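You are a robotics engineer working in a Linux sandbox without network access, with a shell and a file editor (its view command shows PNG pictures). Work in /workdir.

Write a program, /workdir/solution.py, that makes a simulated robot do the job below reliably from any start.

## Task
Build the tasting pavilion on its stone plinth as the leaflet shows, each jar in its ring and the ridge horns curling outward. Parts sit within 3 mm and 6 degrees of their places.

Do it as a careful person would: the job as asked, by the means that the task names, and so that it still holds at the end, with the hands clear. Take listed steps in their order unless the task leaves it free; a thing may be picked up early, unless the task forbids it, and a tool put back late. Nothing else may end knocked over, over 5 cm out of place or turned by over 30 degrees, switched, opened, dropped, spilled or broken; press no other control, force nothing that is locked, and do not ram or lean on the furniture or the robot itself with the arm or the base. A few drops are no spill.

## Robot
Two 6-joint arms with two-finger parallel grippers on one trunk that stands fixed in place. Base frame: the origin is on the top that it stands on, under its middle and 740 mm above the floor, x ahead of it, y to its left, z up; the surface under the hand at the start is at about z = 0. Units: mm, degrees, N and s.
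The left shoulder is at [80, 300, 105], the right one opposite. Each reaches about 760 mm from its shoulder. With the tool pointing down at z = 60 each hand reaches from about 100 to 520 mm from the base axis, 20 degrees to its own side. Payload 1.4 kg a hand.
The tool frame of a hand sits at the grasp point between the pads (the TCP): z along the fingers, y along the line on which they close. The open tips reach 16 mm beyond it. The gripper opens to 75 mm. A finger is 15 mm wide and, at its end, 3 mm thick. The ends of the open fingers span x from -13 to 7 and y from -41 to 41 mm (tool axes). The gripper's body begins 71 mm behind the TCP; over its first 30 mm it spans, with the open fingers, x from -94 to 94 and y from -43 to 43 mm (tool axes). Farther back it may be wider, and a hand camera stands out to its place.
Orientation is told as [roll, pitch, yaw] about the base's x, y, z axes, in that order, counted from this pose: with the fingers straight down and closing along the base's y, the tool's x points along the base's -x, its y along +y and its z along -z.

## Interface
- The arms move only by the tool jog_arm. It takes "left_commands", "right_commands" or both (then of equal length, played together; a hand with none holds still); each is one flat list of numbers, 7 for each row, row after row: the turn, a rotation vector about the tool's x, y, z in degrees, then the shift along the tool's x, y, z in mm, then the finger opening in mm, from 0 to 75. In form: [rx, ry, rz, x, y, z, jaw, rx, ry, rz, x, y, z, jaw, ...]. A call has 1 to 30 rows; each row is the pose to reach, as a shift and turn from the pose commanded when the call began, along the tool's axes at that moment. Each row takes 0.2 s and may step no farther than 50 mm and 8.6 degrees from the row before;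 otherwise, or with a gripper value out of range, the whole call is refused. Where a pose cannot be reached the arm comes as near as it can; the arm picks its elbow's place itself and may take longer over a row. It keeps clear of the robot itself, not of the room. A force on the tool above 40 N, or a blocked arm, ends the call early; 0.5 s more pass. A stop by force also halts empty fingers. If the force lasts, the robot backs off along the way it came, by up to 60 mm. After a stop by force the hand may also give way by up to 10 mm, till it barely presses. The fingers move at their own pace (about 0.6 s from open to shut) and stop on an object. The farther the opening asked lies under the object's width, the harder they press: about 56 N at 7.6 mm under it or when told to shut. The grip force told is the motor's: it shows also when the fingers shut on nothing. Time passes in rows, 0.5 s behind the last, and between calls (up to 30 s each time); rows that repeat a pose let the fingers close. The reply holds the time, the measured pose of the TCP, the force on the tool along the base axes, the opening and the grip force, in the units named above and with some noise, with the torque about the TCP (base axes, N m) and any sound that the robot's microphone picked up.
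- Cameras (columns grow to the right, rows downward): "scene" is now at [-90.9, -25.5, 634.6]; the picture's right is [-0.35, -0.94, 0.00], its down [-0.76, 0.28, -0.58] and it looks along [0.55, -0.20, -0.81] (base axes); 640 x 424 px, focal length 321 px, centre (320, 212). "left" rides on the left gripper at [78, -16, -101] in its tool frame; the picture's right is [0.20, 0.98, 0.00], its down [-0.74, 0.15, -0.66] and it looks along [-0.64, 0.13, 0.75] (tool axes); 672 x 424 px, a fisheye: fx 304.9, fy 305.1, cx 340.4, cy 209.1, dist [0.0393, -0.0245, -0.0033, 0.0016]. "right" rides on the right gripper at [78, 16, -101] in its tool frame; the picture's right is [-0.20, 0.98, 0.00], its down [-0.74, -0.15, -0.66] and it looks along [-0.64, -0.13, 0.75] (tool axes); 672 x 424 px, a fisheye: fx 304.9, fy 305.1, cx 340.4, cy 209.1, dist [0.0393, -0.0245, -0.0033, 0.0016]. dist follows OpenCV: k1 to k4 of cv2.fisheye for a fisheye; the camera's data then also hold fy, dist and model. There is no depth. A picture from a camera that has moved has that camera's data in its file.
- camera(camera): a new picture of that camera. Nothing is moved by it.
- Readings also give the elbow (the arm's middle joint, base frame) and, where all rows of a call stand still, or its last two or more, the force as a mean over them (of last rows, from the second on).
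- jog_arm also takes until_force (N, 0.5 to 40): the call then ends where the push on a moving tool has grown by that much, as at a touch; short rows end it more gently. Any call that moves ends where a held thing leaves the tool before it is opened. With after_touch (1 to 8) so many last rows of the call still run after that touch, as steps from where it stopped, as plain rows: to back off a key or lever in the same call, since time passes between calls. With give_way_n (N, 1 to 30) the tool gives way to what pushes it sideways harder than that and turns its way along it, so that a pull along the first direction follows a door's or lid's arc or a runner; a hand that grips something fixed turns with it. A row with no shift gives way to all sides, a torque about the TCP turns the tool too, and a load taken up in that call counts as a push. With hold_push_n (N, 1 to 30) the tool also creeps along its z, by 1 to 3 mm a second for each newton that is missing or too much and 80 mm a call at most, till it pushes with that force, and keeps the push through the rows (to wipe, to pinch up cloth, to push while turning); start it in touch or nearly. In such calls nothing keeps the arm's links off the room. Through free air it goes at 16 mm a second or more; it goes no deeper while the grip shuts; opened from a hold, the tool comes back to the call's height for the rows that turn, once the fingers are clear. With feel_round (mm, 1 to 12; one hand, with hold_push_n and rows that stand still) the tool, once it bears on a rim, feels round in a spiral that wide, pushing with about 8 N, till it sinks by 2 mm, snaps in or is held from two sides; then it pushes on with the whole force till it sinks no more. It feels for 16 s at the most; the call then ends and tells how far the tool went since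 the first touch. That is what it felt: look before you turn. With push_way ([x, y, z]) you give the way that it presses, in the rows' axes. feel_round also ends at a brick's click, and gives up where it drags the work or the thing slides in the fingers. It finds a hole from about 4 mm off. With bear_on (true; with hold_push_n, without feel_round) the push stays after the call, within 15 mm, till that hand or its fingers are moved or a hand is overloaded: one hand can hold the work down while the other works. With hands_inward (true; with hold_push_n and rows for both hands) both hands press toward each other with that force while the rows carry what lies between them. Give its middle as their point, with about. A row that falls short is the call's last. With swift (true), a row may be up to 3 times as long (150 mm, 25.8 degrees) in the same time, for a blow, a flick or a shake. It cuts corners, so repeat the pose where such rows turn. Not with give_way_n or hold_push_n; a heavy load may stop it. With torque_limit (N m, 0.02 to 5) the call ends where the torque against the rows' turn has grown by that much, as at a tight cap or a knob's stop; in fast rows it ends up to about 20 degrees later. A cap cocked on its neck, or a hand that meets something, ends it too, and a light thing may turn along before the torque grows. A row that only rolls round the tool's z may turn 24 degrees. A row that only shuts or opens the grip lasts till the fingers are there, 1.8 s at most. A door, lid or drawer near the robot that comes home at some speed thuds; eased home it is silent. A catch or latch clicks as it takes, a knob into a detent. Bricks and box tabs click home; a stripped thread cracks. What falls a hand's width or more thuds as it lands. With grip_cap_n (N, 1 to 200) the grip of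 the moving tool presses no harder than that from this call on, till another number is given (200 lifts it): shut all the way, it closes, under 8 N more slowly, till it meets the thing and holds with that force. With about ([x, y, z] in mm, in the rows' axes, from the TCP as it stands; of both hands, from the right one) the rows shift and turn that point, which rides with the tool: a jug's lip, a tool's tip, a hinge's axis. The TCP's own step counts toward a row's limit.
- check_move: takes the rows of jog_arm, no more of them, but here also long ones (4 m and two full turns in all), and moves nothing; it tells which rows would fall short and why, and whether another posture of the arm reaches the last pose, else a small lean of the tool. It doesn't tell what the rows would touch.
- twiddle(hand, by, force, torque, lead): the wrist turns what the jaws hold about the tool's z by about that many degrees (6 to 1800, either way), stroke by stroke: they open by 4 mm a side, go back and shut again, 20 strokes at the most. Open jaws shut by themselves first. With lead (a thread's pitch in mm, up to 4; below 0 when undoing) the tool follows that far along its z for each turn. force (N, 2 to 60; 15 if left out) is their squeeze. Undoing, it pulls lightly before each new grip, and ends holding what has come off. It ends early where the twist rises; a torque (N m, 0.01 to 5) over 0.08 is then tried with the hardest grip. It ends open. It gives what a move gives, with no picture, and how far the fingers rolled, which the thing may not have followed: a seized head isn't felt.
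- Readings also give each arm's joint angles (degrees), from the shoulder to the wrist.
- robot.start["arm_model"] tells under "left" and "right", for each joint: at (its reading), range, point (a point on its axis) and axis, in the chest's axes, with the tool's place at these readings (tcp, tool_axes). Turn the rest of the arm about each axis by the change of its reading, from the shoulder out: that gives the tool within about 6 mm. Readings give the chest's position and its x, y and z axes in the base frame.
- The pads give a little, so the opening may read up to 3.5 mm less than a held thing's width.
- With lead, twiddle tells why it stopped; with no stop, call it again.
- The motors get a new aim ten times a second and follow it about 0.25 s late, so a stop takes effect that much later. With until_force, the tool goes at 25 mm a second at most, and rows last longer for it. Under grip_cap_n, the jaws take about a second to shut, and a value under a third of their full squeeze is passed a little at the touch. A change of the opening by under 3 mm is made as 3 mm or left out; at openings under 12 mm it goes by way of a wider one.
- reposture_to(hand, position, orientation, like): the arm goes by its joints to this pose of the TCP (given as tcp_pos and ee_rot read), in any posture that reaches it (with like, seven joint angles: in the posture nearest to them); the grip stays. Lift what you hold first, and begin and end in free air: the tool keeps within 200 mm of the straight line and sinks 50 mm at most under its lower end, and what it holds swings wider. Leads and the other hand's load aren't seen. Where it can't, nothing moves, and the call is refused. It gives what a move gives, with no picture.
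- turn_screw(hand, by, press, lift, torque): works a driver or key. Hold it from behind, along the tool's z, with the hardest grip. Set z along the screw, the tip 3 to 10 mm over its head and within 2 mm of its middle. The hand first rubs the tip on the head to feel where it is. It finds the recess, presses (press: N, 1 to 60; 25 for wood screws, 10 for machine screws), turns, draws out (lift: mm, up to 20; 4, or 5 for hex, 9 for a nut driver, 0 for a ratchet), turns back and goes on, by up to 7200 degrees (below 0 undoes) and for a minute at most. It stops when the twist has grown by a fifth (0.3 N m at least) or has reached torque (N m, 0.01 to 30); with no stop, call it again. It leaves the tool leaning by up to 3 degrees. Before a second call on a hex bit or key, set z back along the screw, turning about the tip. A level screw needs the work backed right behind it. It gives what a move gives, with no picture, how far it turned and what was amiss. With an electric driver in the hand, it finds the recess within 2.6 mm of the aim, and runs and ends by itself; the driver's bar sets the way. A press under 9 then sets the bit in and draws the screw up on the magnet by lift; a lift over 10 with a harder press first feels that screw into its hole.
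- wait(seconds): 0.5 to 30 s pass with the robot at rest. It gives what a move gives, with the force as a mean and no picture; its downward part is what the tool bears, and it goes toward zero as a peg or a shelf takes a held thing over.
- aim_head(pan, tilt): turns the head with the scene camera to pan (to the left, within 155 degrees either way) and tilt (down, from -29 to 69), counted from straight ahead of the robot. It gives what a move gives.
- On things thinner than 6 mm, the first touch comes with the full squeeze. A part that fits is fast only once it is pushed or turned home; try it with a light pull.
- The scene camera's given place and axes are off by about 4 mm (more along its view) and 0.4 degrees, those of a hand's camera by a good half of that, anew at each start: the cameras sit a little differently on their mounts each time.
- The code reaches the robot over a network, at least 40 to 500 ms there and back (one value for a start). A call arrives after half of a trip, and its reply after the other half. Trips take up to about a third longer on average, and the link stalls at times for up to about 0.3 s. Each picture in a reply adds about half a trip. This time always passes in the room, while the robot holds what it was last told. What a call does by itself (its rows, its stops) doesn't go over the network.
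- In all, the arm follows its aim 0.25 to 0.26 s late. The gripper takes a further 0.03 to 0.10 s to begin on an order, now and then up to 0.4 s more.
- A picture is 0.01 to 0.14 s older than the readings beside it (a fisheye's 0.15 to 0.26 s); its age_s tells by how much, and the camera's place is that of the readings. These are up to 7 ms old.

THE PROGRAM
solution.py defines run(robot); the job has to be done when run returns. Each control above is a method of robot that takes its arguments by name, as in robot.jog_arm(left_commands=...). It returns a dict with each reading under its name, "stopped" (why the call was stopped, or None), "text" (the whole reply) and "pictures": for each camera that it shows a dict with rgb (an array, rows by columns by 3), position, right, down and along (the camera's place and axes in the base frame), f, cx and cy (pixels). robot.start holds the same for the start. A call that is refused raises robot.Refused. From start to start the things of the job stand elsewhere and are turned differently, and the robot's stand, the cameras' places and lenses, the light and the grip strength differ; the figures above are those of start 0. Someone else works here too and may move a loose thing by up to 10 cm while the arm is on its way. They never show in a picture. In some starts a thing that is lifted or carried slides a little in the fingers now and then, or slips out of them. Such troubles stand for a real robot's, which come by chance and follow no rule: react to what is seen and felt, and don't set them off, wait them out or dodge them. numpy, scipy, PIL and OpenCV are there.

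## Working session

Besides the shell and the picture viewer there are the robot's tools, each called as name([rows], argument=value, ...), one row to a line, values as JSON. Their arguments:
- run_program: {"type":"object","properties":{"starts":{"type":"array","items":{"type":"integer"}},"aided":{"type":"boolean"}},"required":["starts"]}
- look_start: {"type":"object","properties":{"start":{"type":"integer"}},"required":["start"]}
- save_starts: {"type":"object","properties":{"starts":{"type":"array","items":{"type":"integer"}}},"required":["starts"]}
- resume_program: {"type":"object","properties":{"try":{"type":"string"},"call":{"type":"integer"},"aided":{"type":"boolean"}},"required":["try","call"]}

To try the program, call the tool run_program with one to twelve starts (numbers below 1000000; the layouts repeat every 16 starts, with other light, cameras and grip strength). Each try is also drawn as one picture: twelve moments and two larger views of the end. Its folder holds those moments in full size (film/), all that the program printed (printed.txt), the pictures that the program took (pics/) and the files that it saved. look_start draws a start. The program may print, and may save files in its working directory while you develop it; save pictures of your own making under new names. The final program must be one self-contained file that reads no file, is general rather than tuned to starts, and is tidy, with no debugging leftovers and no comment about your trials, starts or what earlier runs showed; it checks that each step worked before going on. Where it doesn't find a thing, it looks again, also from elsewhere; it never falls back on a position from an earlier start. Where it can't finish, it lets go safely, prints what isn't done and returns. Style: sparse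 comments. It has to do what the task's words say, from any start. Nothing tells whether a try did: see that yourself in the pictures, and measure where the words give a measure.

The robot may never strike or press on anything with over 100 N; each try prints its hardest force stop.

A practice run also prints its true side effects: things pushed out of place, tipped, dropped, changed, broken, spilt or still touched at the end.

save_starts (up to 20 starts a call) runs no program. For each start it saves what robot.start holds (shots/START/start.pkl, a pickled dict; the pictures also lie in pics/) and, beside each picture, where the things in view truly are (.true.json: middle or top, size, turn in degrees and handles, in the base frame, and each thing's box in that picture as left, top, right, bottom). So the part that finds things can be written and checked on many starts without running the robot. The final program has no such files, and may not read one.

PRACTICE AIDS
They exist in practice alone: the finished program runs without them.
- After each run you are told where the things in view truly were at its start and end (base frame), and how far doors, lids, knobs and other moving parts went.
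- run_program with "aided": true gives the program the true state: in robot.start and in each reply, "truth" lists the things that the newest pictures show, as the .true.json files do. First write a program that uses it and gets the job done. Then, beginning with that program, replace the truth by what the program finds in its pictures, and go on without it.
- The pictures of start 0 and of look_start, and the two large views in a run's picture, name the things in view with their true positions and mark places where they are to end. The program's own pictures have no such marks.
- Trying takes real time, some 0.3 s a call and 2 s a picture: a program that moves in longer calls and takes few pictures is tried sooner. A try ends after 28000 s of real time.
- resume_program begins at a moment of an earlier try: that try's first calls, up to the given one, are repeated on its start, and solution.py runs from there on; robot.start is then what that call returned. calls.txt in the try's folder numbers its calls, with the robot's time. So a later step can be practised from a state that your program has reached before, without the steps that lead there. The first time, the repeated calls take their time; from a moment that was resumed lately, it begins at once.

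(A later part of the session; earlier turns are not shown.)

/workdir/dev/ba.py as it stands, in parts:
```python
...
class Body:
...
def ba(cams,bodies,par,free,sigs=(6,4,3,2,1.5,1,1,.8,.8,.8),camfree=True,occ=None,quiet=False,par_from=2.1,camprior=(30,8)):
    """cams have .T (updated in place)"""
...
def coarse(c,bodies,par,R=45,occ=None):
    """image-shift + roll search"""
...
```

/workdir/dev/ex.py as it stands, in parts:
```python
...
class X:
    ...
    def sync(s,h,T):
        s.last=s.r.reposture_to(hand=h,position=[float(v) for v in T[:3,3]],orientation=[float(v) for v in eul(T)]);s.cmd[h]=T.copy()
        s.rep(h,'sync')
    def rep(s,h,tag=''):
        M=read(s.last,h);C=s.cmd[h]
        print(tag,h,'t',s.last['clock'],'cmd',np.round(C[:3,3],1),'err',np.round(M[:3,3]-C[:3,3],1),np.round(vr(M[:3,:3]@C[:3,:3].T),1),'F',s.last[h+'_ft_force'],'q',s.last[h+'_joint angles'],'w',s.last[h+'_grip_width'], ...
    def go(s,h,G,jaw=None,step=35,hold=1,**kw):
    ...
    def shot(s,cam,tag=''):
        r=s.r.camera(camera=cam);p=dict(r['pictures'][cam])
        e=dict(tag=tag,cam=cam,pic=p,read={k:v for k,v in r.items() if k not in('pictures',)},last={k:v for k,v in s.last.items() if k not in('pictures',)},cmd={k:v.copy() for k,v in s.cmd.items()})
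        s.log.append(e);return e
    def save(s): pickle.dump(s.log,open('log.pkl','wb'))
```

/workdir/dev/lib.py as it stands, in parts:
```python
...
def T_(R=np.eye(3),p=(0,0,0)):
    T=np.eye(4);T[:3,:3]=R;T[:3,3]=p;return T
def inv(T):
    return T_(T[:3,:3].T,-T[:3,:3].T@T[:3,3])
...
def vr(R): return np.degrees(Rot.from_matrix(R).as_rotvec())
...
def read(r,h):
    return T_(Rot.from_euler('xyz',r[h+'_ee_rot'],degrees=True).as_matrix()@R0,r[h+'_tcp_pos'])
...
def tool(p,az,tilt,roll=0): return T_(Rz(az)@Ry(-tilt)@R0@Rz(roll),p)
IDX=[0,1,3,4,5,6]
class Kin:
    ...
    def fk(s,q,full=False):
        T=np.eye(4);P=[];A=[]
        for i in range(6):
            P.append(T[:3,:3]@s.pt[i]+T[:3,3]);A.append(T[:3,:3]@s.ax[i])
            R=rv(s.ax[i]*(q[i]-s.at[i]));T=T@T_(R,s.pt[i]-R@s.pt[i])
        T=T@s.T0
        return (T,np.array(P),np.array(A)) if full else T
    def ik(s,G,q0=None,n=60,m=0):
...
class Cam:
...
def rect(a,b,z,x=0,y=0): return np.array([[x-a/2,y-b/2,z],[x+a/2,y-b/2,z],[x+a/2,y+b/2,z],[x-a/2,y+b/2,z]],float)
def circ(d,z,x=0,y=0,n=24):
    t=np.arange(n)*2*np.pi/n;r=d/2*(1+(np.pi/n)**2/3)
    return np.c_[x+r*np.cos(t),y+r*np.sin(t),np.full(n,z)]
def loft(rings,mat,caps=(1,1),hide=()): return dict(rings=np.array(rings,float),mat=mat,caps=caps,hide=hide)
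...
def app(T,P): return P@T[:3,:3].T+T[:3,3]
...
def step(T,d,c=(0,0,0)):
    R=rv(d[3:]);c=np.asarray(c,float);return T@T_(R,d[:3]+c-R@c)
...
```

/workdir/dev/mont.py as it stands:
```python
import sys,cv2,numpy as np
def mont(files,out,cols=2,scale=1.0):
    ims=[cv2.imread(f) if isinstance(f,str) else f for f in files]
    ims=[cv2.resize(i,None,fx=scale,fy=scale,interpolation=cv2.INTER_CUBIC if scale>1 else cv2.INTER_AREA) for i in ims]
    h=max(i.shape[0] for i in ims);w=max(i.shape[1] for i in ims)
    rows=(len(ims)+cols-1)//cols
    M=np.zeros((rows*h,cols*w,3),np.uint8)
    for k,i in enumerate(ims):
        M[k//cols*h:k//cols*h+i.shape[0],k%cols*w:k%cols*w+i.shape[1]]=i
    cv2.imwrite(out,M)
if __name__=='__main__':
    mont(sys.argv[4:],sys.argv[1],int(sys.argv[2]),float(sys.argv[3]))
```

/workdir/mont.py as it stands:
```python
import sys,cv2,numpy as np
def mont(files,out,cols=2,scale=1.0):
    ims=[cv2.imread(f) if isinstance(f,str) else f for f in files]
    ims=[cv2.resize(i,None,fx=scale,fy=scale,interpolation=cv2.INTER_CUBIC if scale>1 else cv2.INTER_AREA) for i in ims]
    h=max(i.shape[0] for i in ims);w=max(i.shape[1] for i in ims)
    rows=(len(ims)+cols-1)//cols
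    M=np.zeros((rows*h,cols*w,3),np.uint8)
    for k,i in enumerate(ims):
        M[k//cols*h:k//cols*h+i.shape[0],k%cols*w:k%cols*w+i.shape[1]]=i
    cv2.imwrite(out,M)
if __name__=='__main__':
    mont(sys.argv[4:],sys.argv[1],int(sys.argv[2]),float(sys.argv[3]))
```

View /workdir/v/a.png

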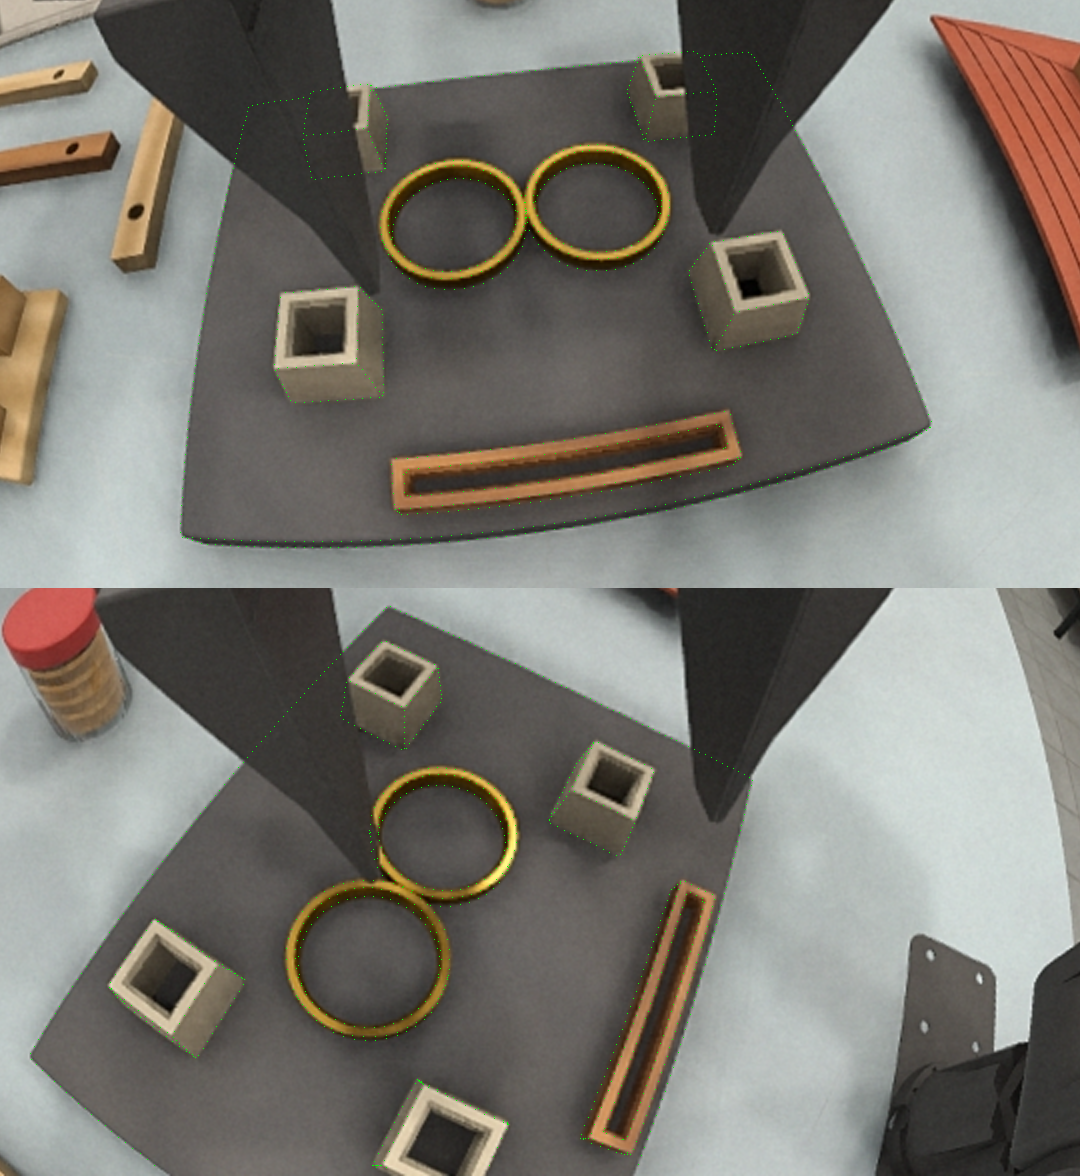

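```bash
cd /workdir/dev; cat >> ex.py <<'E'
    def q(s,h): return np.array(s.last[h+'_joint angles'])[IDX]
    def jgo(s,h,G,jaw=None,hold=1,verbose=False):
        k=s.kin[h];q0,e=k.ik(s.cmd[h],s.q(h));q1,e=k.ik(G,q0,m=2)
        if e>.3:q1,e=k.ik(G,None,m=2)
        if e>.3:print('unreachable',G[:3,3]);return False
        if jaw is not None:s.jaw[h]=jaw
        n=1
        while True:
            Ts=[k.fk(q0+(q1-q0)*i/n) for i in range(n+1)]
            if all(np.linalg.norm(a[:3,3]-b[:3,3])<40 and np.linalg.norm(vr(a[:3,:3].T@b[:3,:3]))<8 for a,b in zip(Ts,Ts[1:])):break
            n+=1
        Ts=Ts[1:]+[Ts[-1]]*hold
        while Ts:
            rows=[]
            for T in Ts[:30]:
                D=inv(s.cmd[h])@T;rows+=[*vr(D[:3,:3]),*D[:3,3],s.jaw[h]]
            s.last=s.r.jog_arm(**{h+'_commands':[float(v) for v in rows]});s.cmd[h]=Ts[:30][-1];Ts=Ts[30:]
            M=read(s.last,h)
            if np.linalg.norm(M[:3,3]-s.cmd[h][:3,3])>8 or s.last['stopped']:
                print('OFF',[l for l in s.last['text'].split('\n') if not l.startswith(('left_','right_','chest','head'))]);s.rep(h);s.sync(h,M);return False
        if verbose:s.rep(h)
        return True
E
cat > e2.py <<'E'
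def run(robot):
    x=X(robot);rng=np.random.default_rng(1)
    x.sync('right',tool([360,-300,160],0,10));x.sync('left',tool([360,300,190],0,25))
    def V(h,tag,lst):
        for p,az,t,ro in lst:
            if x.jgo(h,tool(p,az,t,ro)):x.shot(h,tag)
    for h,y in(('right',-300),('left',300)):
        x.jgo(h,tool([400,y,330],0,70))
        for w in(75,60,44,30,16,5,0):
            x.jaw[h]=w;x.go(h,x.cmd[h],hold=4);x.shot(h,'jaw')
        x.jaw[h]=75
    x.jgo('left',tool([300,130,260],-80,45))
    for ro in(0,50,90,-50,-90):
        x.jgo('right',tool([280,-60,230],45,30,ro));x.shot('left','grip')
    x.jgo('right',tool([300,-300,200],0,25));x.jgo('left',tool([300,300,230],0,35))
    n=0
    while n<30:
        t=rng.uniform(0,45);az=rng.uniform(-100,100);ro=rng.uniform(-50,50)
        T=tool([0,0,0],az,t,ro);d=T[:3,:3]@np.array([-.45,-.1,.88]);p=np.array([315,-300,20])+rng.uniform(-40,40,3)*[1,1,0]-d*rng.uniform(110,220)
        T[:3,3]=p;q,e=x.kin['right'].ik(T,m=4)
        if e>.3 or p[2]<110 or p[1]>-170 or np.hypot(p[0]-60,p[1]+300)<130 or abs(q[0])>55 or app(T,np.array([94,0,-80.]))[2]<110:continue
        x.jgo('right',x.kin['right'].fk(x.kin['right'].ik(T_(p=[0,0,30])@T,q,m=3)[0]),hold=0)
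        if x.jgo('right',T):x.shot('right','cal');n+=1
    x.jgo('right',tool([300,-400,160],-20,15))
    V('right','wide',[([280,-600,110],-50,5,0),([230,-520,90],-50,25,0),([200,-480,40],-50,25,0),([230,-520,120],-50,15,0),([290,-610,110],-50,5,50),([290,-610,110],-50,5,-50),([330,-520,110],-100,15,0),([200,-600,110],-10,15,0)])
    V('right','steep',[([430,-480,160],-30,25,0),([520,-520,110],-30,30,0),([480,-500,90],-30,25,0),([490,-490,40],-30,25,0),([520,-500,110],-30,30,60),([520,-540,110],-30,30,-60),([530,-450,110],-70,30,0)])
    V('right','jar',[([450,-400,130],0,25,0),([440,-310,90],0,15,0),([430,-310,60],0,20,0),([520,-370,100],0,25,0)])
    x.jgo('right',tool([300,-300,200],0,25))
    V('right','beam',[([380,-180,90],60,10,0),([400,-130,60],20,10,0),([400,-130,60],40,10,50)])
    x.jgo('right',tool([300,-200,160],20,15));x.jgo('right',tool([200,-170,150],40,15))
    V('right','horn',[([225,-110,90],50,5,0),([210,-75,70],10,0,0),([190,-70,45],0,10,0),([200,-30,55],10,5,0),([220,-110,55],80,10,0),([200,-100,55],45,10,0)])
    V('right','post',[([210,-100,160],45,25,0),([240,-80,190],45,25,0),([230,-90,140],45,35,0)])
    x.jgo('right',tool([200,-170,180],40,20));x.jgo('right',tool([300,-300,200],0,25))
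    V('left','post',[([260,170,190],-30,20,0),([240,150,150],-30,35,0),([200,170,150],-30,15,0),([200,110,90],0,15,0),([190,100,50],0,15,0),([180,40,50],-10,10,0),([200,180,90],-60,10,0)])
    x.jgo('left',tool([250,260,150],0,15));x.jgo('left',tool([380,260,150],0,20))
    V('left','back',[([380,180,100],-120,15,0),([400,120,80],-100,20,-40),([430,100,70],-60,20,0),([440,60,60],-20,20,0)])
    x.jgo('left',tool([380,260,200],0,30))
    x.shot('scene')
    x.save()
E
cat lib.py ex.py e2.py > ../solution.py
```

```text
(no output)
```

run_program(starts=[0])

```text
start 0: the program ran to its end; ended at 285 s after 229 calls; force stops 0; side effects: none; picture: runs/003_start0/film.png
truly, at the start (base frame, mm): teak post middle [294.0, 128.0, 79.0], turned -90.0 degrees; teak post middle [295.0, 68.0, 79.0], turned -90.0 degrees; teak post middle [295.0, 8.0, 79.0], turned -90.0 degrees; teak post middle [295.0, -52.0, 79.0], turned -90.0 degrees; jam tasting jar middle [503.0, -306.0, 32.0], turned 1.0 degrees; choco tasting jar middle [581.0, -364.0, 32.0], turned -53.0 degrees; long beam middle [403.0, 8.0, 6.0], turned -90.0 degrees; long beam middle [149.0, 156.0, 6.0], turned 92.0 degrees; short beam middle [479.0, 34.0, 6.0], turned 86.0 degrees; short beam middle [400.0, -119.0, 6.0], turned 5.0 degrees; wide roof middle [297.0, -621.0, 31.0], turned 168.0 degrees; steep roof middle [562.0, -542.0, 37.0], turned 64.0 degrees; ridge horn middle [245.0, -13.0, 27.0], turned -90.0 degrees; ridge horn middle [245.0, -68.0, 27.0], turned -90.0 degrees; tasting sign middle [242.0, 98.0, 35.0], turned -90.0 degrees; stone plinth middle [307.0, -300.0, 21.0], turned -90.0 degrees
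truly, at the end (base frame, mm): teak post middle [290.0, 139.0, 79.0], turned -91.0 degrees; teak post middle [290.0, 79.0, 79.0], turned -91.0 degrees; teak post middle [290.0, 19.0, 79.0], turned -90.0 degrees; teak post middle [289.0, -34.0, 80.0], turned -90.0 degrees; jam tasting jar middle [503.0, -306.0, 32.0], turned 1.0 degrees; choco tasting jar middle [581.0, -364.0, 32.0], turned -53.0 degrees; long beam middle [403.0, 8.0, 6.0], turned -90.0 degrees; long beam middle [149.0, 156.0, 6.0], turned 92.0 degrees; short beam middle [479.0, 34.0, 6.0], turned 86.0 degrees; short beam middle [400.0, -119.0, 6.0], turned 5.0 degrees; wide roof middle [297.0, -621.0, 31.0], turned 168.0 degrees; steep roof middle [562.0, -542.0, 37.0], turned 64.0 degrees; ridge horn middle [239.0, -1.0, 27.0], turned -90.0 degrees; ridge horn middle [239.0, -56.0, 27.0], turned -90.0 degrees; tasting sign middle [237.0, 109.0, 35.0], turned -91.0 degrees; stone plinth middle [307.0, -300.0, 21.0], turned -90.0 degrees
 6.4 cmd [ 400. -300.  330.] err [ 0.2 -0.2 -0.4] [0.1 0.2 0.1] F [0.3, -0.1, 1.7] q [-0.2, -26.2, 0.0, 103.6, 32.7, 89.6, 0.0] w 75.1 None
go right t 8.6 cmd [ 400. -300.  330.] err [ 0.2 -0.1 -0.4] [0.1 0.2 0.2] F [1.2, -0.8, 0.3] q [-0.2, -26.2, 0.0, 103.6, 32.7, 89.7, 0.0] w 59.9 None
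go right t 10.7 cmd [ 400. -300.  330.] err [ 0.2 -0.  -0.4] [0.1 0.2 0.2] F [0.0, -0.7, 1.0] q [-0.2, -26.2, 0.0, 103.6, 32.7, 89.7, 0.0] w 43.9 None
go right t 12.9 cmd [ 400. -300.  330.] err [ 0.2 -0.  -0.4] [0.1 0.2 0.2] F [-0.1, -1.0, 0.2] q [-0.2, -26.2, 0.0, 103.6, 32.7, 89.7, 0.0] w 30.1 None
go right t 15.0 cmd [ 400. -300.  330.] err [ 0.2  0.1 -0.4] [0.1 0.2 0.2] F [-0.6, 0.7, 0.0] q [-0.2, -26.2, 0.0, 103.6, 32.7, 89.7, 0.0] w 16.0 None
go right t 16.9 cmd [ 400. -300.  330.] err [ 0.2  0.1 -0.4] [0.1 0.2 0.2] F [-0.8, -0.1, 0.5] q [-0.2, -26.2, 0.0, 103.6, 32.7, 89.7, 0.0] w 5.9 None
go right t 19.0 cmd [ 400. -300.  330.] err [ 0.2  0.1 -0.4] [0.1 0.2 0.2] F [0.1, 0.0, -0.4] q [-0.2, -26.2, 0.0, 103.6, 32.7, 89.7, 0.0] w 0.0 None
go left t 23.1 cmd [400. 300. 330.] err [ 0.4  0.7 -0.7] [-0.1  0.4 -0.1] F [0.8, -0.4, 0.7] q [-0.4, -26.0, 0.0, 103.5, 32.9, 89.5, -0.1] w 75.1 None
go left t 25.2 cmd [400. 300. 330.] err [ 0.6  0.5 -0.6] [-0.1  0.2 -0.2] F [0.1, -0.5, 1.2] q [-0.4, -26.1, 0.0, 103.6, 32.7, 89.5, -0.1] w 59.9 None
go left t 27.4 cmd [400. 300. 330.] err [ 0.3  0.6 -1.3] [-0.1  0.4 -0.1] F [-0.8, -1.6, -0.5] q [-0.4, -26.0, 0.0, 103.6, 32.9, 89.5, -0.1] w 43.9 None
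go left t 29.5 cmd [400. 300. 330.] err [ 0.6  0.6 -1. ] [-0.   0.1 -0.2] F [-0.4, -0.5, -1.2] q [-0.3, -26.3, 0.0, 104.0, 32.3, 89.5, -0.1] w 30.1 None
go left t 31.6 cmd [400. 300. 330.] err [ 0.5  0.7 -1.1] [-0.   0.1 -0.2] F [0.2, 0.6, -1.4] q [-0.3, -26.3, 0.0, 104.0, 32.4, 89.5, -0.1] w 16.0 None
go left t 33.7 cmd [400. 300. 330.] err [ 0.5  0.7 -1.1] [-0.   0.1 -0.1] F [-0.2, -0.3, -0.6] q [-0.3, -26.3, 0.0, 104.0, 32.4, 89.5, -0.1] w 5.9 None
go left t 35.6 cmd [400. 300. 330.] err [ 0.5  0.7 -1.1] [-0.   0.1 -0.1] F [0.5, 0.0, -0.3] q [-0.3, -26.3, 0.0, 104.0, 32.4, 89.5, -0.1] w 0.0 None
OFF ['clock: 238.1', "right joints allow a turn about the tool's z of: [60.0, -190.0]"]
 right t 238.1 cmd [190. -70.  45.] err [12.  14.2 10.2] [ 3.8 -2.5 -0.4] F [0.1, 0.0, 4.9] q [57.4, 0.3, 0.0, 119.4, 50.4, 98.6, 57.5] w 75.1 None
sync right t 238.9 cmd [202.  -55.8  55.2] err [ 0.7  0.4 -0.1] [-0.1 -0.1 -0.1] F [-2.7, -4.8, -1.6] q [57.4, 0.4, 0.0, 119.3, 50.4, 98.7, 57.5] w 75.1 None
```

```bash
cd /workdir/dev; python3 - <<'E'
from ba import *
L=pickle.load(open('../runs/003_start0/log.pkl','rb'))
d={}
for i,e in enumerate(L):d.setdefault(e['tag']+e['cam'][0],[]).append(i)
print(d)
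u=lambda i:L[i]['pic']['rgb'][::-1,::-1,::-1]
br=lambda im:(255*(im/255.)**.6).astype(np.uint8)
mont([br(u(i)) for i in (0,3,6,14,15,16,17,18)],'../v/a.png',3,1)
E
```

```text
{'jawr': [0, 1, 2, 3, 4, 5, 6], 'jawl': [7, 8, 9, 10, 11, 12, 13], 'gripl': [14, 15, 16, 17, 18], 'calr': [19, 20, 21, 22, 23, 24, 25, 26, 27, 28, 29, 30, 31, 32, 33, 34, 35, 36, 37, 38, 39, 40, 41, 42, 43, 44, 45, 46, 47, 48], 'wider': [49, 50, 51, 52, 53, 54, 55, 56], 'steepr': [57, 58, 59, 60, 61, 62, 63], 'jarr': [64, 65, 66, 67], 'beamr': [68, 69, 70], 'hornr': [71, 72, 73, 74, 75], 'postr': [76, 77, 78], 'postl': [79, 80, 81, 82, 83, 84, 85], 'backl': [86, 87, 88, 89], 's': [90]}
```

View /workdir/v/a.png

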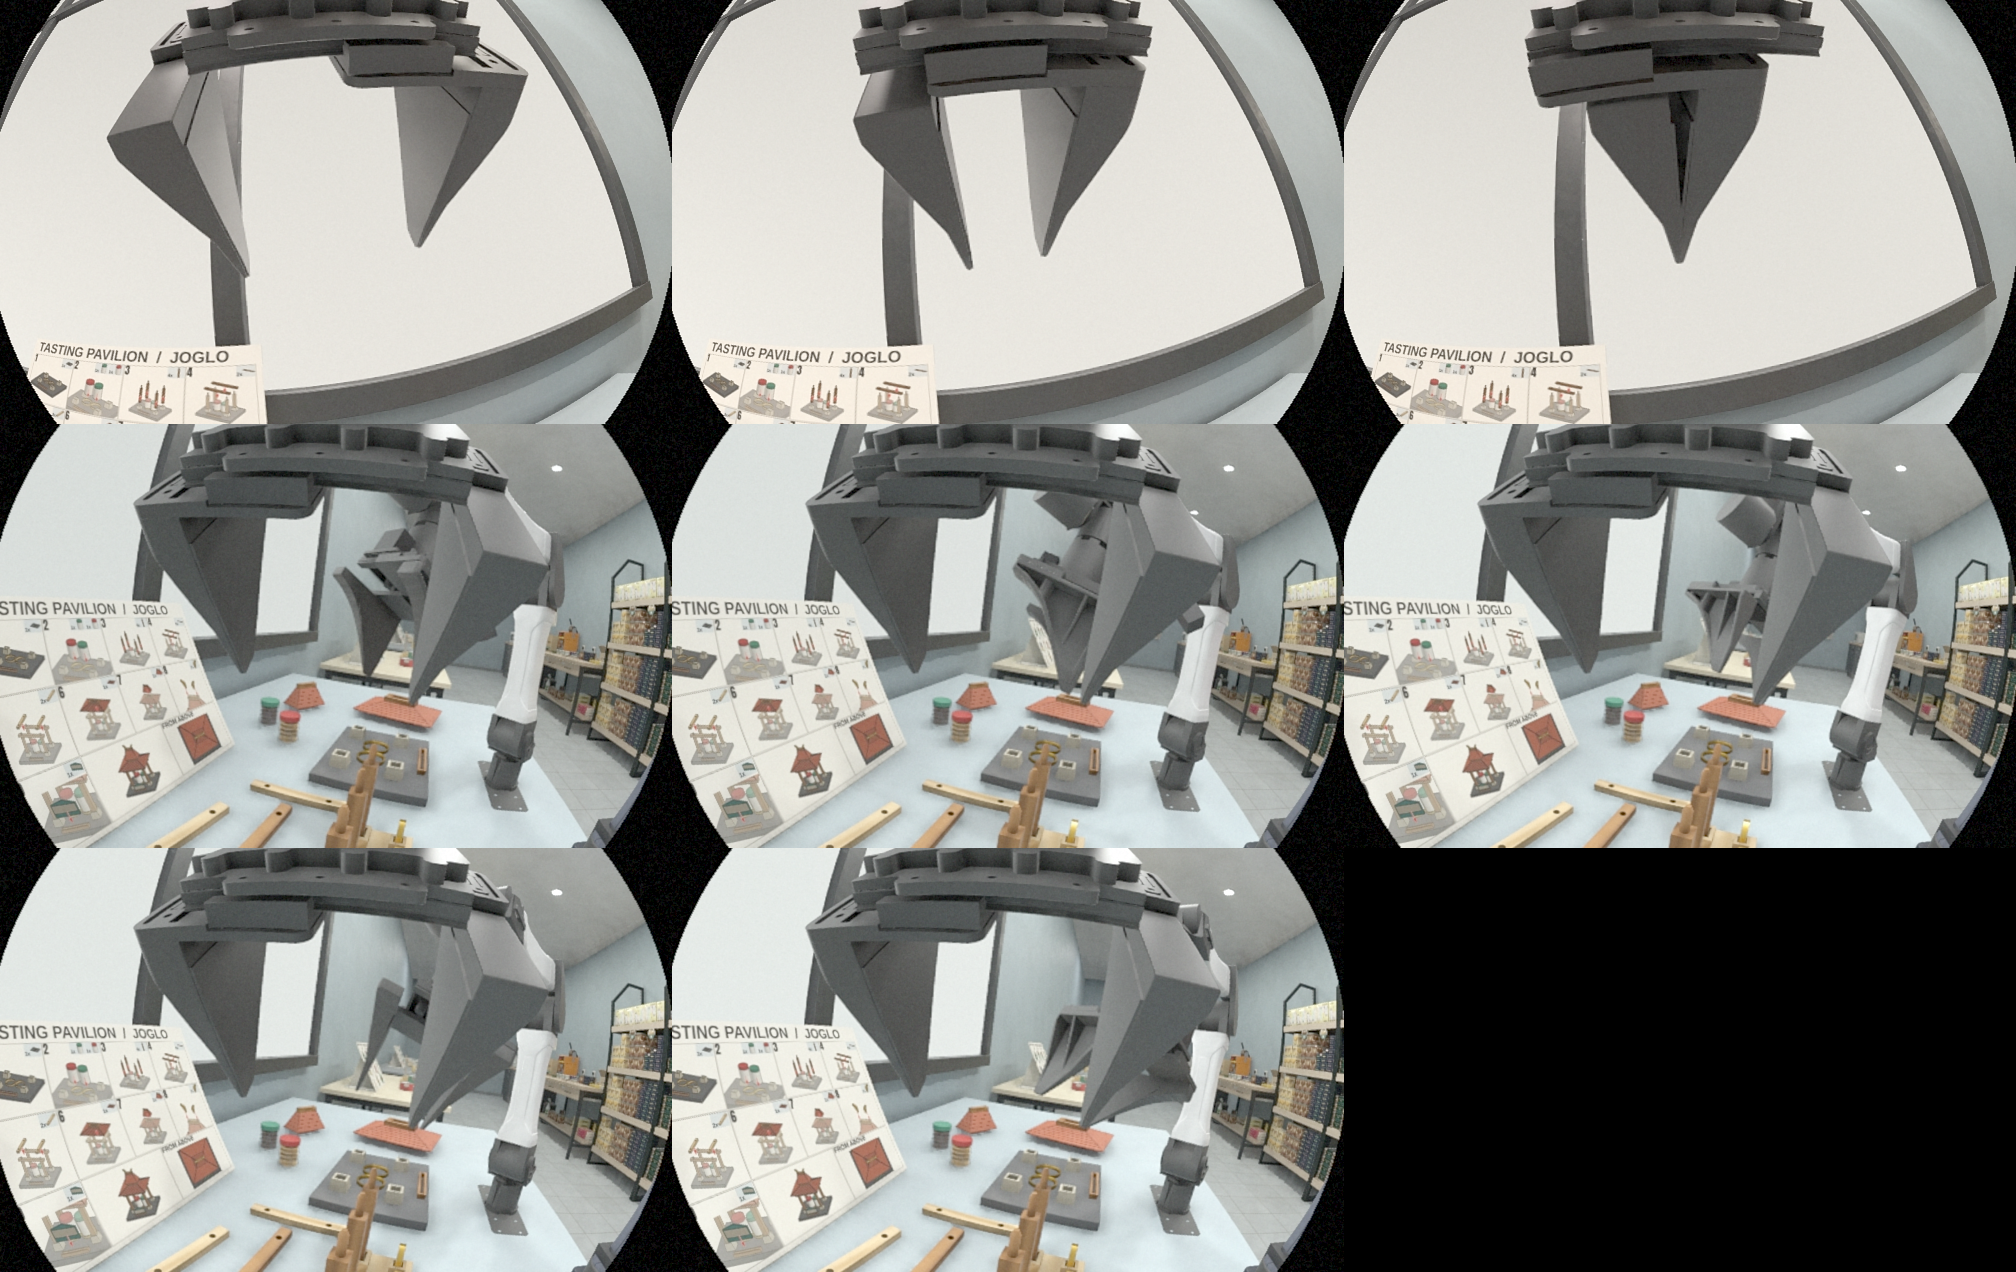

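```bash
cd /workdir/dev; cat > parts0.py <<'E'
from lib import *
PAR=dict(h=16,x0=12.5,sx=48,sy=70,sb=32,st=26,si=19.5,sh=39,ro=54,ri=48,ry=27,rh=24,kx=-82.5,ka=15,kb=100,kh=27,kia=8,kib=94,L=250,W=195,sj=17,sc=3,bev=1)
def plinth(p):
    o=[loft([rect(p['W'],p['L'],p['bev']),rect(p['W'],p['L'],p['h']-p['bev'])],'stone')]
    for a in(-1,1):
        for b in(-1,1):
            x,y=p['x0']+a*p['sx'],b*p['sy']
            o.append(loft([rect(w,w,z,x,y) for w,z in((p['sb'],p['h']),(p['st'],p['sh']),(p['si'],p['sh']),(p['sj'],p['sh']-p['sc']),(p['sj'],p['h']))],'sand',(0,0),hide=(3,4)))
        o.append(loft([circ(d,z,p['x0'],a*p['ry']) for d,z in((p['ro'],p['h']),(p['ro'],p['rh']),(p['ri'],p['rh']),(p['ri'],p['h']))],'gold',(0,0)))
    o.append(loft([rect(a,b,z,p['kx']) for a,b,z in((p['ka'],p['kb'],p['h']),(p['ka'],p['kb'],p['kh']),(p['kia'],p['kib'],p['kh']),(p['kia']-2,p['kib']-2,p['kh']-3),(p['kia']-2,p['kib']-2,p['h']))],'teak',(0,0),hide=(3,4)))
    return o
E
cat > t.py <<'E'
from ba import *
from parts0 import *
L=pickle.load(open('../runs/003_start0/log.pkl','rb'))
ids=list(range(19,49));cams=[Cam(L[i]['pic']) for i in ids];T0=[c.T.copy() for c in cams]
B=[Body(plinth,T_(p=[307,-300,0]),())]
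for c in cams:coarse(c,B,PAR)
ba(cams,B,PAR,[],sigs=(6,6,4,4,3,3,2,2),quiet=True)
ba(cams,B,PAR,[k for k in PAR if k not in('sy','sj','sc','bev')],sigs=(2,1.5,1.5,1,1,1,.8,.8,.8,.6,.6,.6))
pickle.dump((ids,[c.T for c in cams],T0),open('cal0.pkl','wb'))
E
time python3 t.py
cat > t2.py <<'E'
from ba import *
from scipy.optimize import least_squares
L=pickle.load(open('../runs/003_start0/log.pkl','rb'));S=pickle.load(open('../shots/0/start.pkl','rb'))
ids,Ts,T0=pickle.load(open('cal0.pkl','rb'))
k=Kin(S['arm_model']['right']);Q=[];M=[];dq=[];Rd=[]
for i,T in zip(ids,T0):
    l=L[i]['last'];R=read(l,'right');q=np.array(l['right_joint angles'])[IDX];F=k.fk(q);Q.append(q);M.append(inv(R)@T);Rd.append(R)
    dq.append(np.r_[F[:3,3]-R[:3,3],vr(F[:3,:3]@R[:3,:3].T)])
print('fk-read',np.mean(dq,0),np.std(dq,0));print('mount',M[0],np.std([m[:3,3] for m in M],0))
Mt=M[0];Q=[k.ik(T@inv(Mt),q)[0] for T,q in zip(T0,Q)]
def grav(q):
    T,P,A=k.fk(q,True);pts=[(P[1]+P[2])/2,(P[2]+P[3])/2,P[3],P[4],app(T,np.array([0,0,-110.]))];ms=[1.5,1.,.4,.4,.8];par=[1,2,3,4,5]
    return np.array([sum(m*9.81e-3*np.cross(p-P[j],[0,0,-1])@A[j] for p,m,o in zip(pts,ms,par) if o>=j) for j in range(6)])
G=np.array([grav(q) for q in Q])
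def res(x,mode):
    r=[]
    for q,g,T in zip(Q,G,Ts):
        qq=q+x[:6]
        if mode>0:qq=qq+x[18:24]*g
        if mode>1:qq=qq+x[24:30]*(q-k.at)/100
        if mode>2:qq=qq+x[30:36]*np.sign(g)
        F=step(np.eye(4),x[12:18],[307,-300,0])@k.fk(qq)@step(Mt,x[6:12])
        r.append(np.r_[(F@inv(T)@[*app(T,np.array([0,0,128.])),1])[:3]-app(T,np.array([0,0,128.])),3*vr(F[:3,:3]@T[:3,:3].T)])
    res.r=np.array(r)
    return np.r_[np.ravel(r),x*np.r_[[.05]*6,[.1]*3,[1]*3,[.5]*3,[2]*3,[.1]*18]]
for mode in range(4):
    s=least_squares(res,np.zeros(36),args=(mode,),loss='soft_l1');res(s.x,mode);print(mode,res.r.std(0),s.x.reshape(6,6)[:mode+3],sep='\n')
    if mode==1:print(np.c_[res.r,Q].round(1))
E
python3 t2.py
```

```text
1290/0.69/0.27 1314/0.66/0.29 1229/0.67/0.28 1362/0.66/0.31 1213/0.69/0.27 1272/0.65/0.28 1245/0.67/0.29 1272/0.66/0.29 1282/0.7/0.27 1155/0.68/0.33 1278/0.7/0.26 1344/0.61/0.3 1340/0.64/0.25 1314/0.59/0.31 1236/0.66/0.28 1271/0.69/0.27 1276/0.67/0.32 1329/0.66/0.28 1254/0.69/0.27 1230/0.67/0.29 1211/0.67/0.3 1310/0.71/0.27 1304/0.69/0.27 1241/0.67/0.33 1310/0.7/0.27 1273/0.68/0.28 1255/0.67/0.28 1272/0.65/0.28 1278/0.66/0.3 1209/0.68/0.3
h=17.60(0.04), x0=12.42(0.02), sx=48.03(0.01), sb=31.81(0.02), st=26.20(0.02), si=19.25(0.02), sh=39.80(0.04), ro=53.66(0.02), ri=47.36(0.02), ry=27.02(0.01), rh=24.71(0.04), kx=-82.53(0.02), ka=15.03(0.02), kb=100.08(0.05), kh=27.74(0.04), kia=7.87(0.02), kib=93.36(0.07), L=249.60(0.03), W=194.78(0.04)
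fk-read [ 0.13  0.04  0.    0.   -0.01 -0.  ] [0.19 0.19 0.15 0.04 0.05 0.06]
mount [[  -0.2    -0.74   -0.64   78.44]
 [   0.98   -0.15   -0.13   15.92]
 [  -0.     -0.66    0.75 -100.91]
 [   0.      0.      0.      1.  ]] [0.16 0.2  0.16]
0
[0.23 0.33 0.31 0.21 0.27 0.24]
[[-0.03 -0.25  0.61  0.62 -0.75 -4.01]
 [ 1.05  1.36  3.85 -0.22  0.05  0.  ]
 [ 4.22  1.27 -3.06 -0.15 -0.27 -0.36]]
1
[0.19 0.32 0.32 0.2  0.31 0.22]
[[-0.03 -0.31  0.43  0.4  -0.74 -3.98]
 [ 1.05  0.57  4.24 -0.04  0.06  0.01]
 [ 4.24  1.19 -1.35 -0.17 -0.3  -0.34]
 [ 0.    0.02  0.06  0.31  0.75  0.25]]
[[   0.2    0.2    0.6   -0.     0.1   -0.1  -17.7  -33.1  119.9   76.8   81.7  -73.5]
 [   0.1   -0.4   -0.    -0.    -0.2   -0.4   -6.3  -34.8  118.8   82.5   90.8  -33.5]
 [   0.     0.4   -0.1   -0.1    0.     0.1   11.1  -11.6  112.7   67.    92.9   61.7]
 [  -0.1   -0.6    0.     0.2   -0.1   -0.    13.9  -15.8  106.3   83.5   92.    56.9]
 [  -0.    -0.1    0.2    0.1    0.    -0.    -7.6  -30.9  126.6   65.8   81.6   10.6]
 [  -0.1    0.     0.     0.1   -0.1    0.2    1.5  -19.9  116.5   80.3   90.2  -24.8]
 [  -0.     0.3   -0.8    0.7    1.4    0.1  -33.8  -56.4  139.    69.5   69.2  -68.8]
 [  -0.     0.1    0.1   -0.1   -0.1   -0.1  -17.1  -12.5  109.9   80.3   85.1  -94.8]
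 [  -0.1    0.1   -0.1   -0.1   -0.3   -0.2  -36.5  -18.2  121.8   80.4   63.3  -85.7]
 [  -0.2    0.1   -0.3   -0.    -0.     0.1   -4.5   -0.9  106.5   74.9   86.4  -92.7]
 [   0.     0.6   -0.4   -0.    -0.1    0.2    4.   -26.8  117.1   82.5   85.8  -23.7]
 [  -0.1   -0.2   -0.1    0.2   -0.2   -0.3  -19.9  -17.2  117.7   76.9   84.5  -85.3]
 [   0.2   -0.2   -0.3    0.     0.    -0.    34.1  -25.9  117.    71.2  106.2   86.9]
 [  -0.    -0.1   -0.2   -0.2   -0.4   -0.2  -34.6  -20.9  123.9   70.6   71.8 -104.9]
 [   0.1    0.1   -0.    -0.1    0.    -0.1  -16.8   -8.4  107.2   82.9   86.2  -84. ]
 [   0.3   -0.5   -0.1    0.1    0.1   -0.    10.   -27.7  113.3   83.9   92.    13.3]
 [  -0.1    0.1    0.    -0.1    0.1    0.   -27.6   -5.8  106.6   83.7   78.5 -109.2]
 [  -0.1    0.1    0.6   -0.1    0.3    0.4  -33.7  -46.3  131.3   71.3   74.9  -76.6]
 [  -0.3    0.2    0.3    0.     0.     0.2   24.9  -38.2  125.7   77.8  105.6   56.9]
 [  -0.6    0.1    0.3    0.2    0.3   -0.2  -18.5   -1.6  104.9   81.1   77.9  -62.3]
 [  -0.2    0.4   -0.5   -0.3   -0.1    0.2    7.5    6.    99.    75.    91.5   60.1]
 [   0.2   -0.4    0.8   -0.3    0.    -0.3  -34.9  -41.6  125.5   79.2   71.5  -83.4]
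 [   0.1   -0.5    0.2   -0.     0.1   -0.1   -8.1  -37.9  126.3   76.3   84.6   24.4]
 [   0.1    0.1    0.2   -0.1    0.     0.3    4.8   -7.4  105.8   78.9   92.4   18. ]
 [   0.4   -0.2   -0.3    0.    -0.3   -0.3  -25.3  -18.   110.3   82.3   76.6  -85.9]
 [  -0.     0.6    0.    -0.2   -0.     0.4   -2.8  -31.   123.8   68.7   89.7   -2.7]
 [   0.2    0.1    0.2    0.1    0.2    0.1   14.7  -23.9  116.9   70.9   90.3   42.8]
 [  -0.1   -0.4   -0.1    0.4   -0.2   -0.2   -1.   -21.4  120.7   71.7   86.6  -17.6]
 [  -0.1    0.3    0.    -0.    -0.1    0.3    5.9  -16.9  112.5   78.7   90.8   -5. ]
 [  -0.1   -0.5   -0.     0.    -0.1   -0.3    5.4  -11.8  116.    71.3   91.3  -22.8]]
2
[0.18 0.34 0.31 0.18 0.22 0.2 ]
[[-0.01  2.76 -0.9   0.33 -0.75 -3.91]
 [ 1.02  0.    4.56 -0.04  0.05  0.01]
 [ 3.81  1.08 -0.74 -0.18 -0.21 -0.3 ]
 [ 0.   -0.33  0.29  0.36  0.87  0.96]
 [-0.05  4.91  0.28  0.62  0.1   0.06]]
3
[0.17 0.33 0.29 0.18 0.22 0.2 ]
[[-0.02  3.29 -0.9   0.37 -0.75 -3.91]
 [ 1.01 -0.08  4.63 -0.04  0.06  0.01]
 [ 3.82  1.08 -0.82 -0.18 -0.22 -0.3 ]
 [-0.   -0.38  0.33  0.31  1.06  1.06]
 [-0.03  5.71  0.24  0.52  0.15  0.06]
 [-0.   -0.04 -0.23  0.01 -0.04 -0.  ]]
real	0m13.402s
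user	0m19.999s
sys	0m0.368s
```

```bash
cd /workdir/dev; python3 - <<'E'
from ba import *
L=pickle.load(open('../runs/003_start0/log.pkl','rb'))
u=lambda i:L[i]['pic']['rgb'][::-1,::-1,::-1]
mont([u(i)[124:424,130:530] for i in (49,51,53,58,60,61)],'../v/a.png',3,1.6)
mont([u(i)[124:424,130:530] for i in (65,66,69,72,73,75)],'../v/b.png',3,1.6)
E
```

```text
(no output)
```

View /workdir/v/a.png

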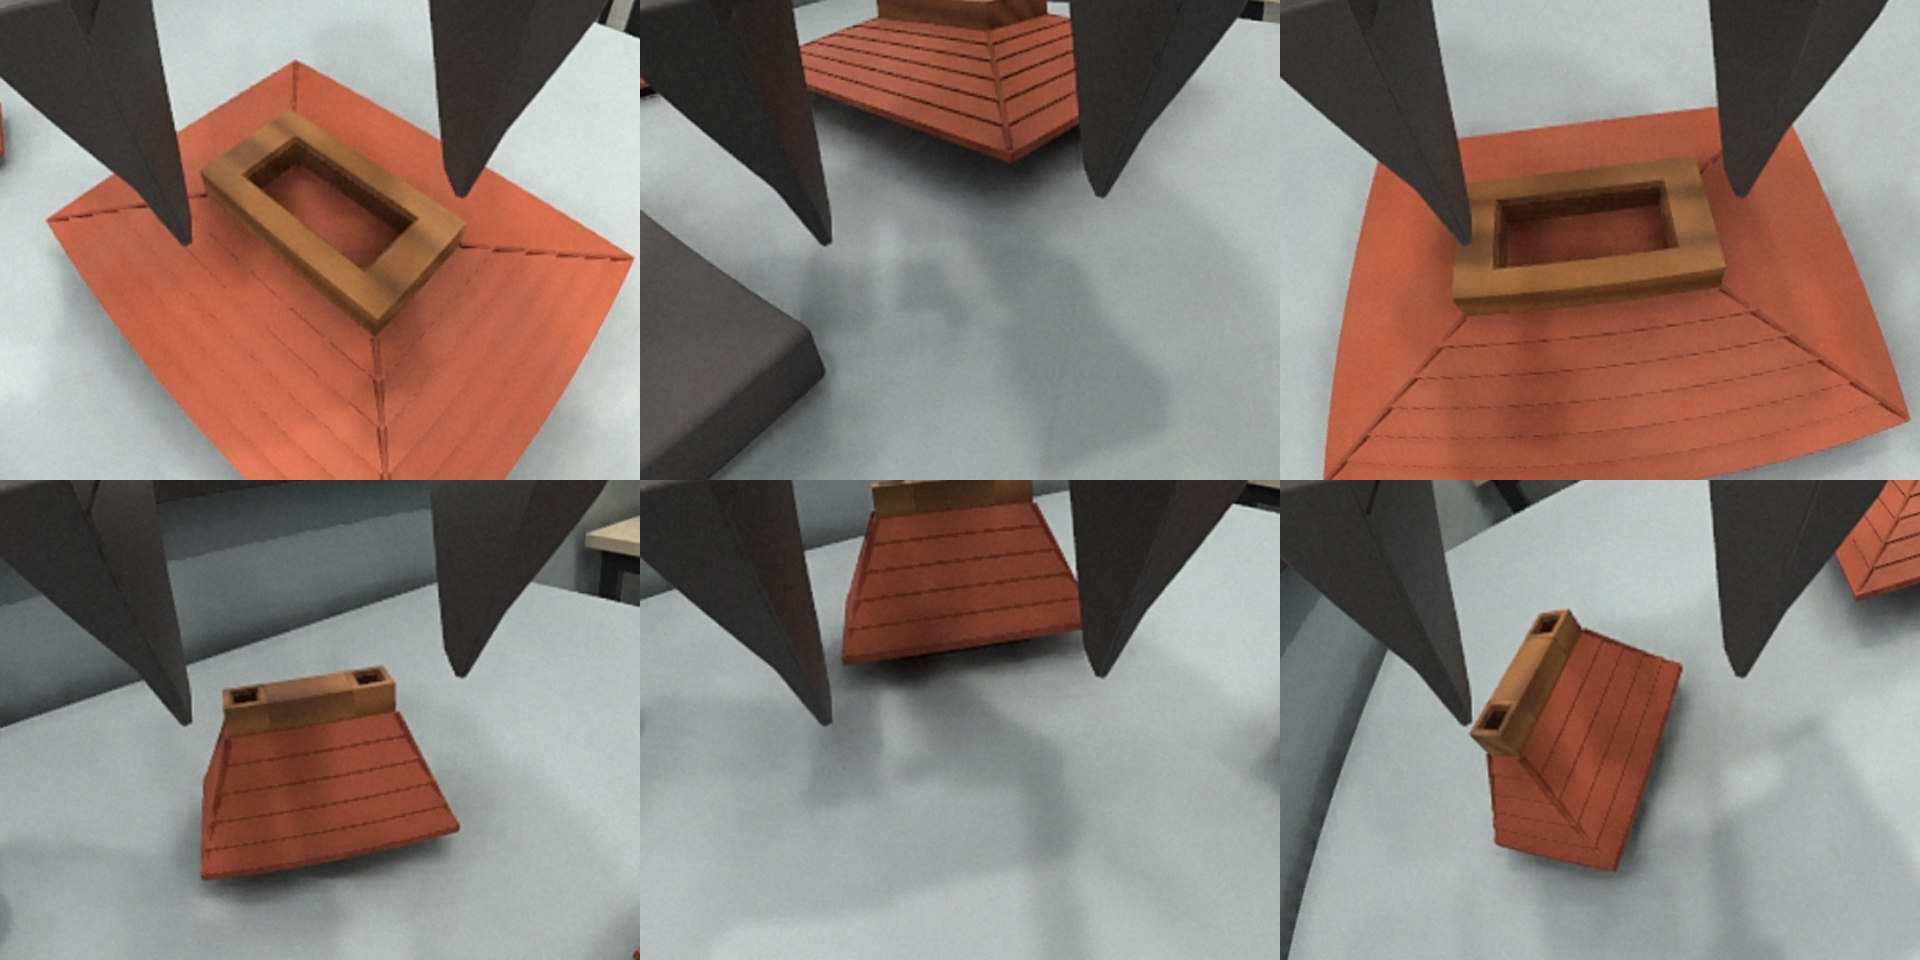

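View /workdir/v/b.png

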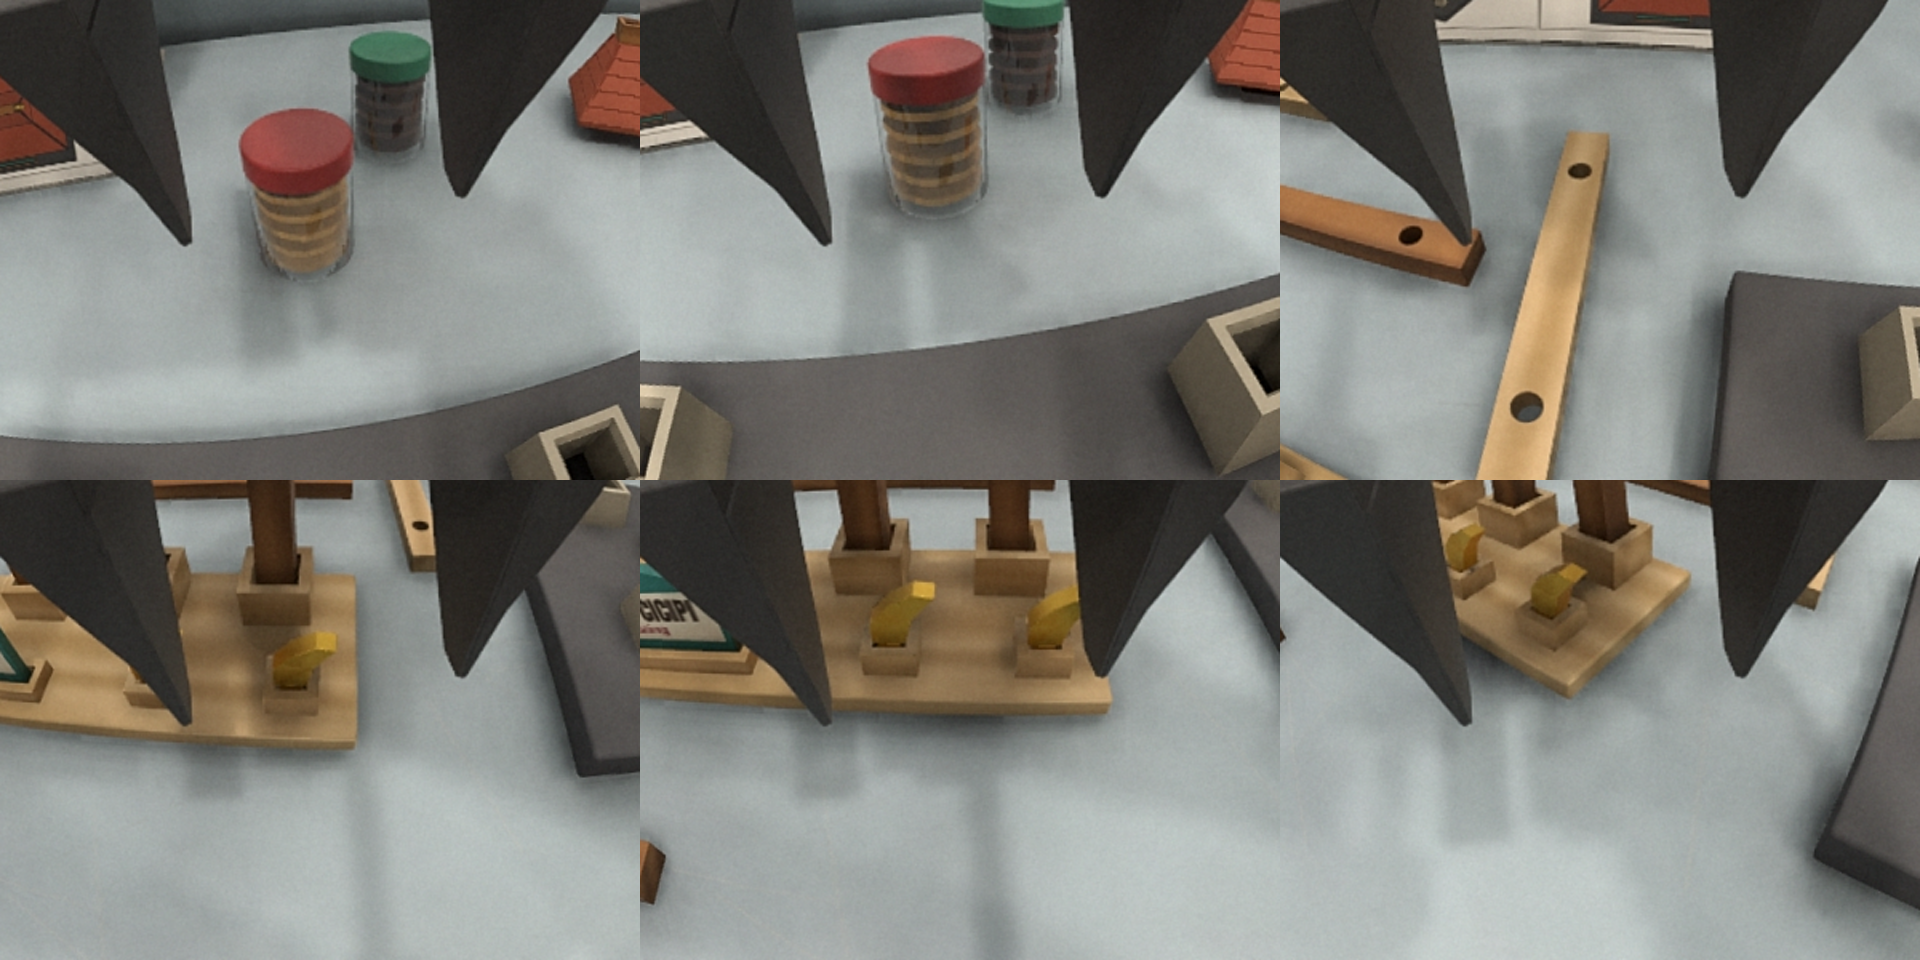

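```bash
cd /workdir/dev; cat > e3.py <<'E'
def run(robot):
    x=X(robot)
    x.sync('right',tool([360,-300,160],0,10));x.sync('left',tool([360,300,190],0,25))
    x.jgo('left',tool([330,300,300],-30,50),jaw=0)
    x.jgo('left',tool([300,130,330],-115,55))
    x.jgo('right',tool([350,-300,250],0,35))
    for p,az,t,ro in [([420,-50,230],0,40,0),([400,-40,230],40,40,0),([400,-50,230],70,45,0),([400,-50,250],30,40,60),([400,-50,250],30,40,-60),([400,-50,250],60,50,110),([400,-50,250],40,60,-100)]:
        if x.jgo('right',tool(p,az,t,ro)):x.shot('left','grip')
    x.jgo('right',tool([350,-300,250],0,35))
    x.jgo('left',tool([330,300,300],-30,50),jaw=75)
    robot.aim_head(pan=0,tilt=50);x.shot('scene')
    x.save()
E
cat lib.py ex.py e3.py > ../solution.py
```

```text
(no output)
```

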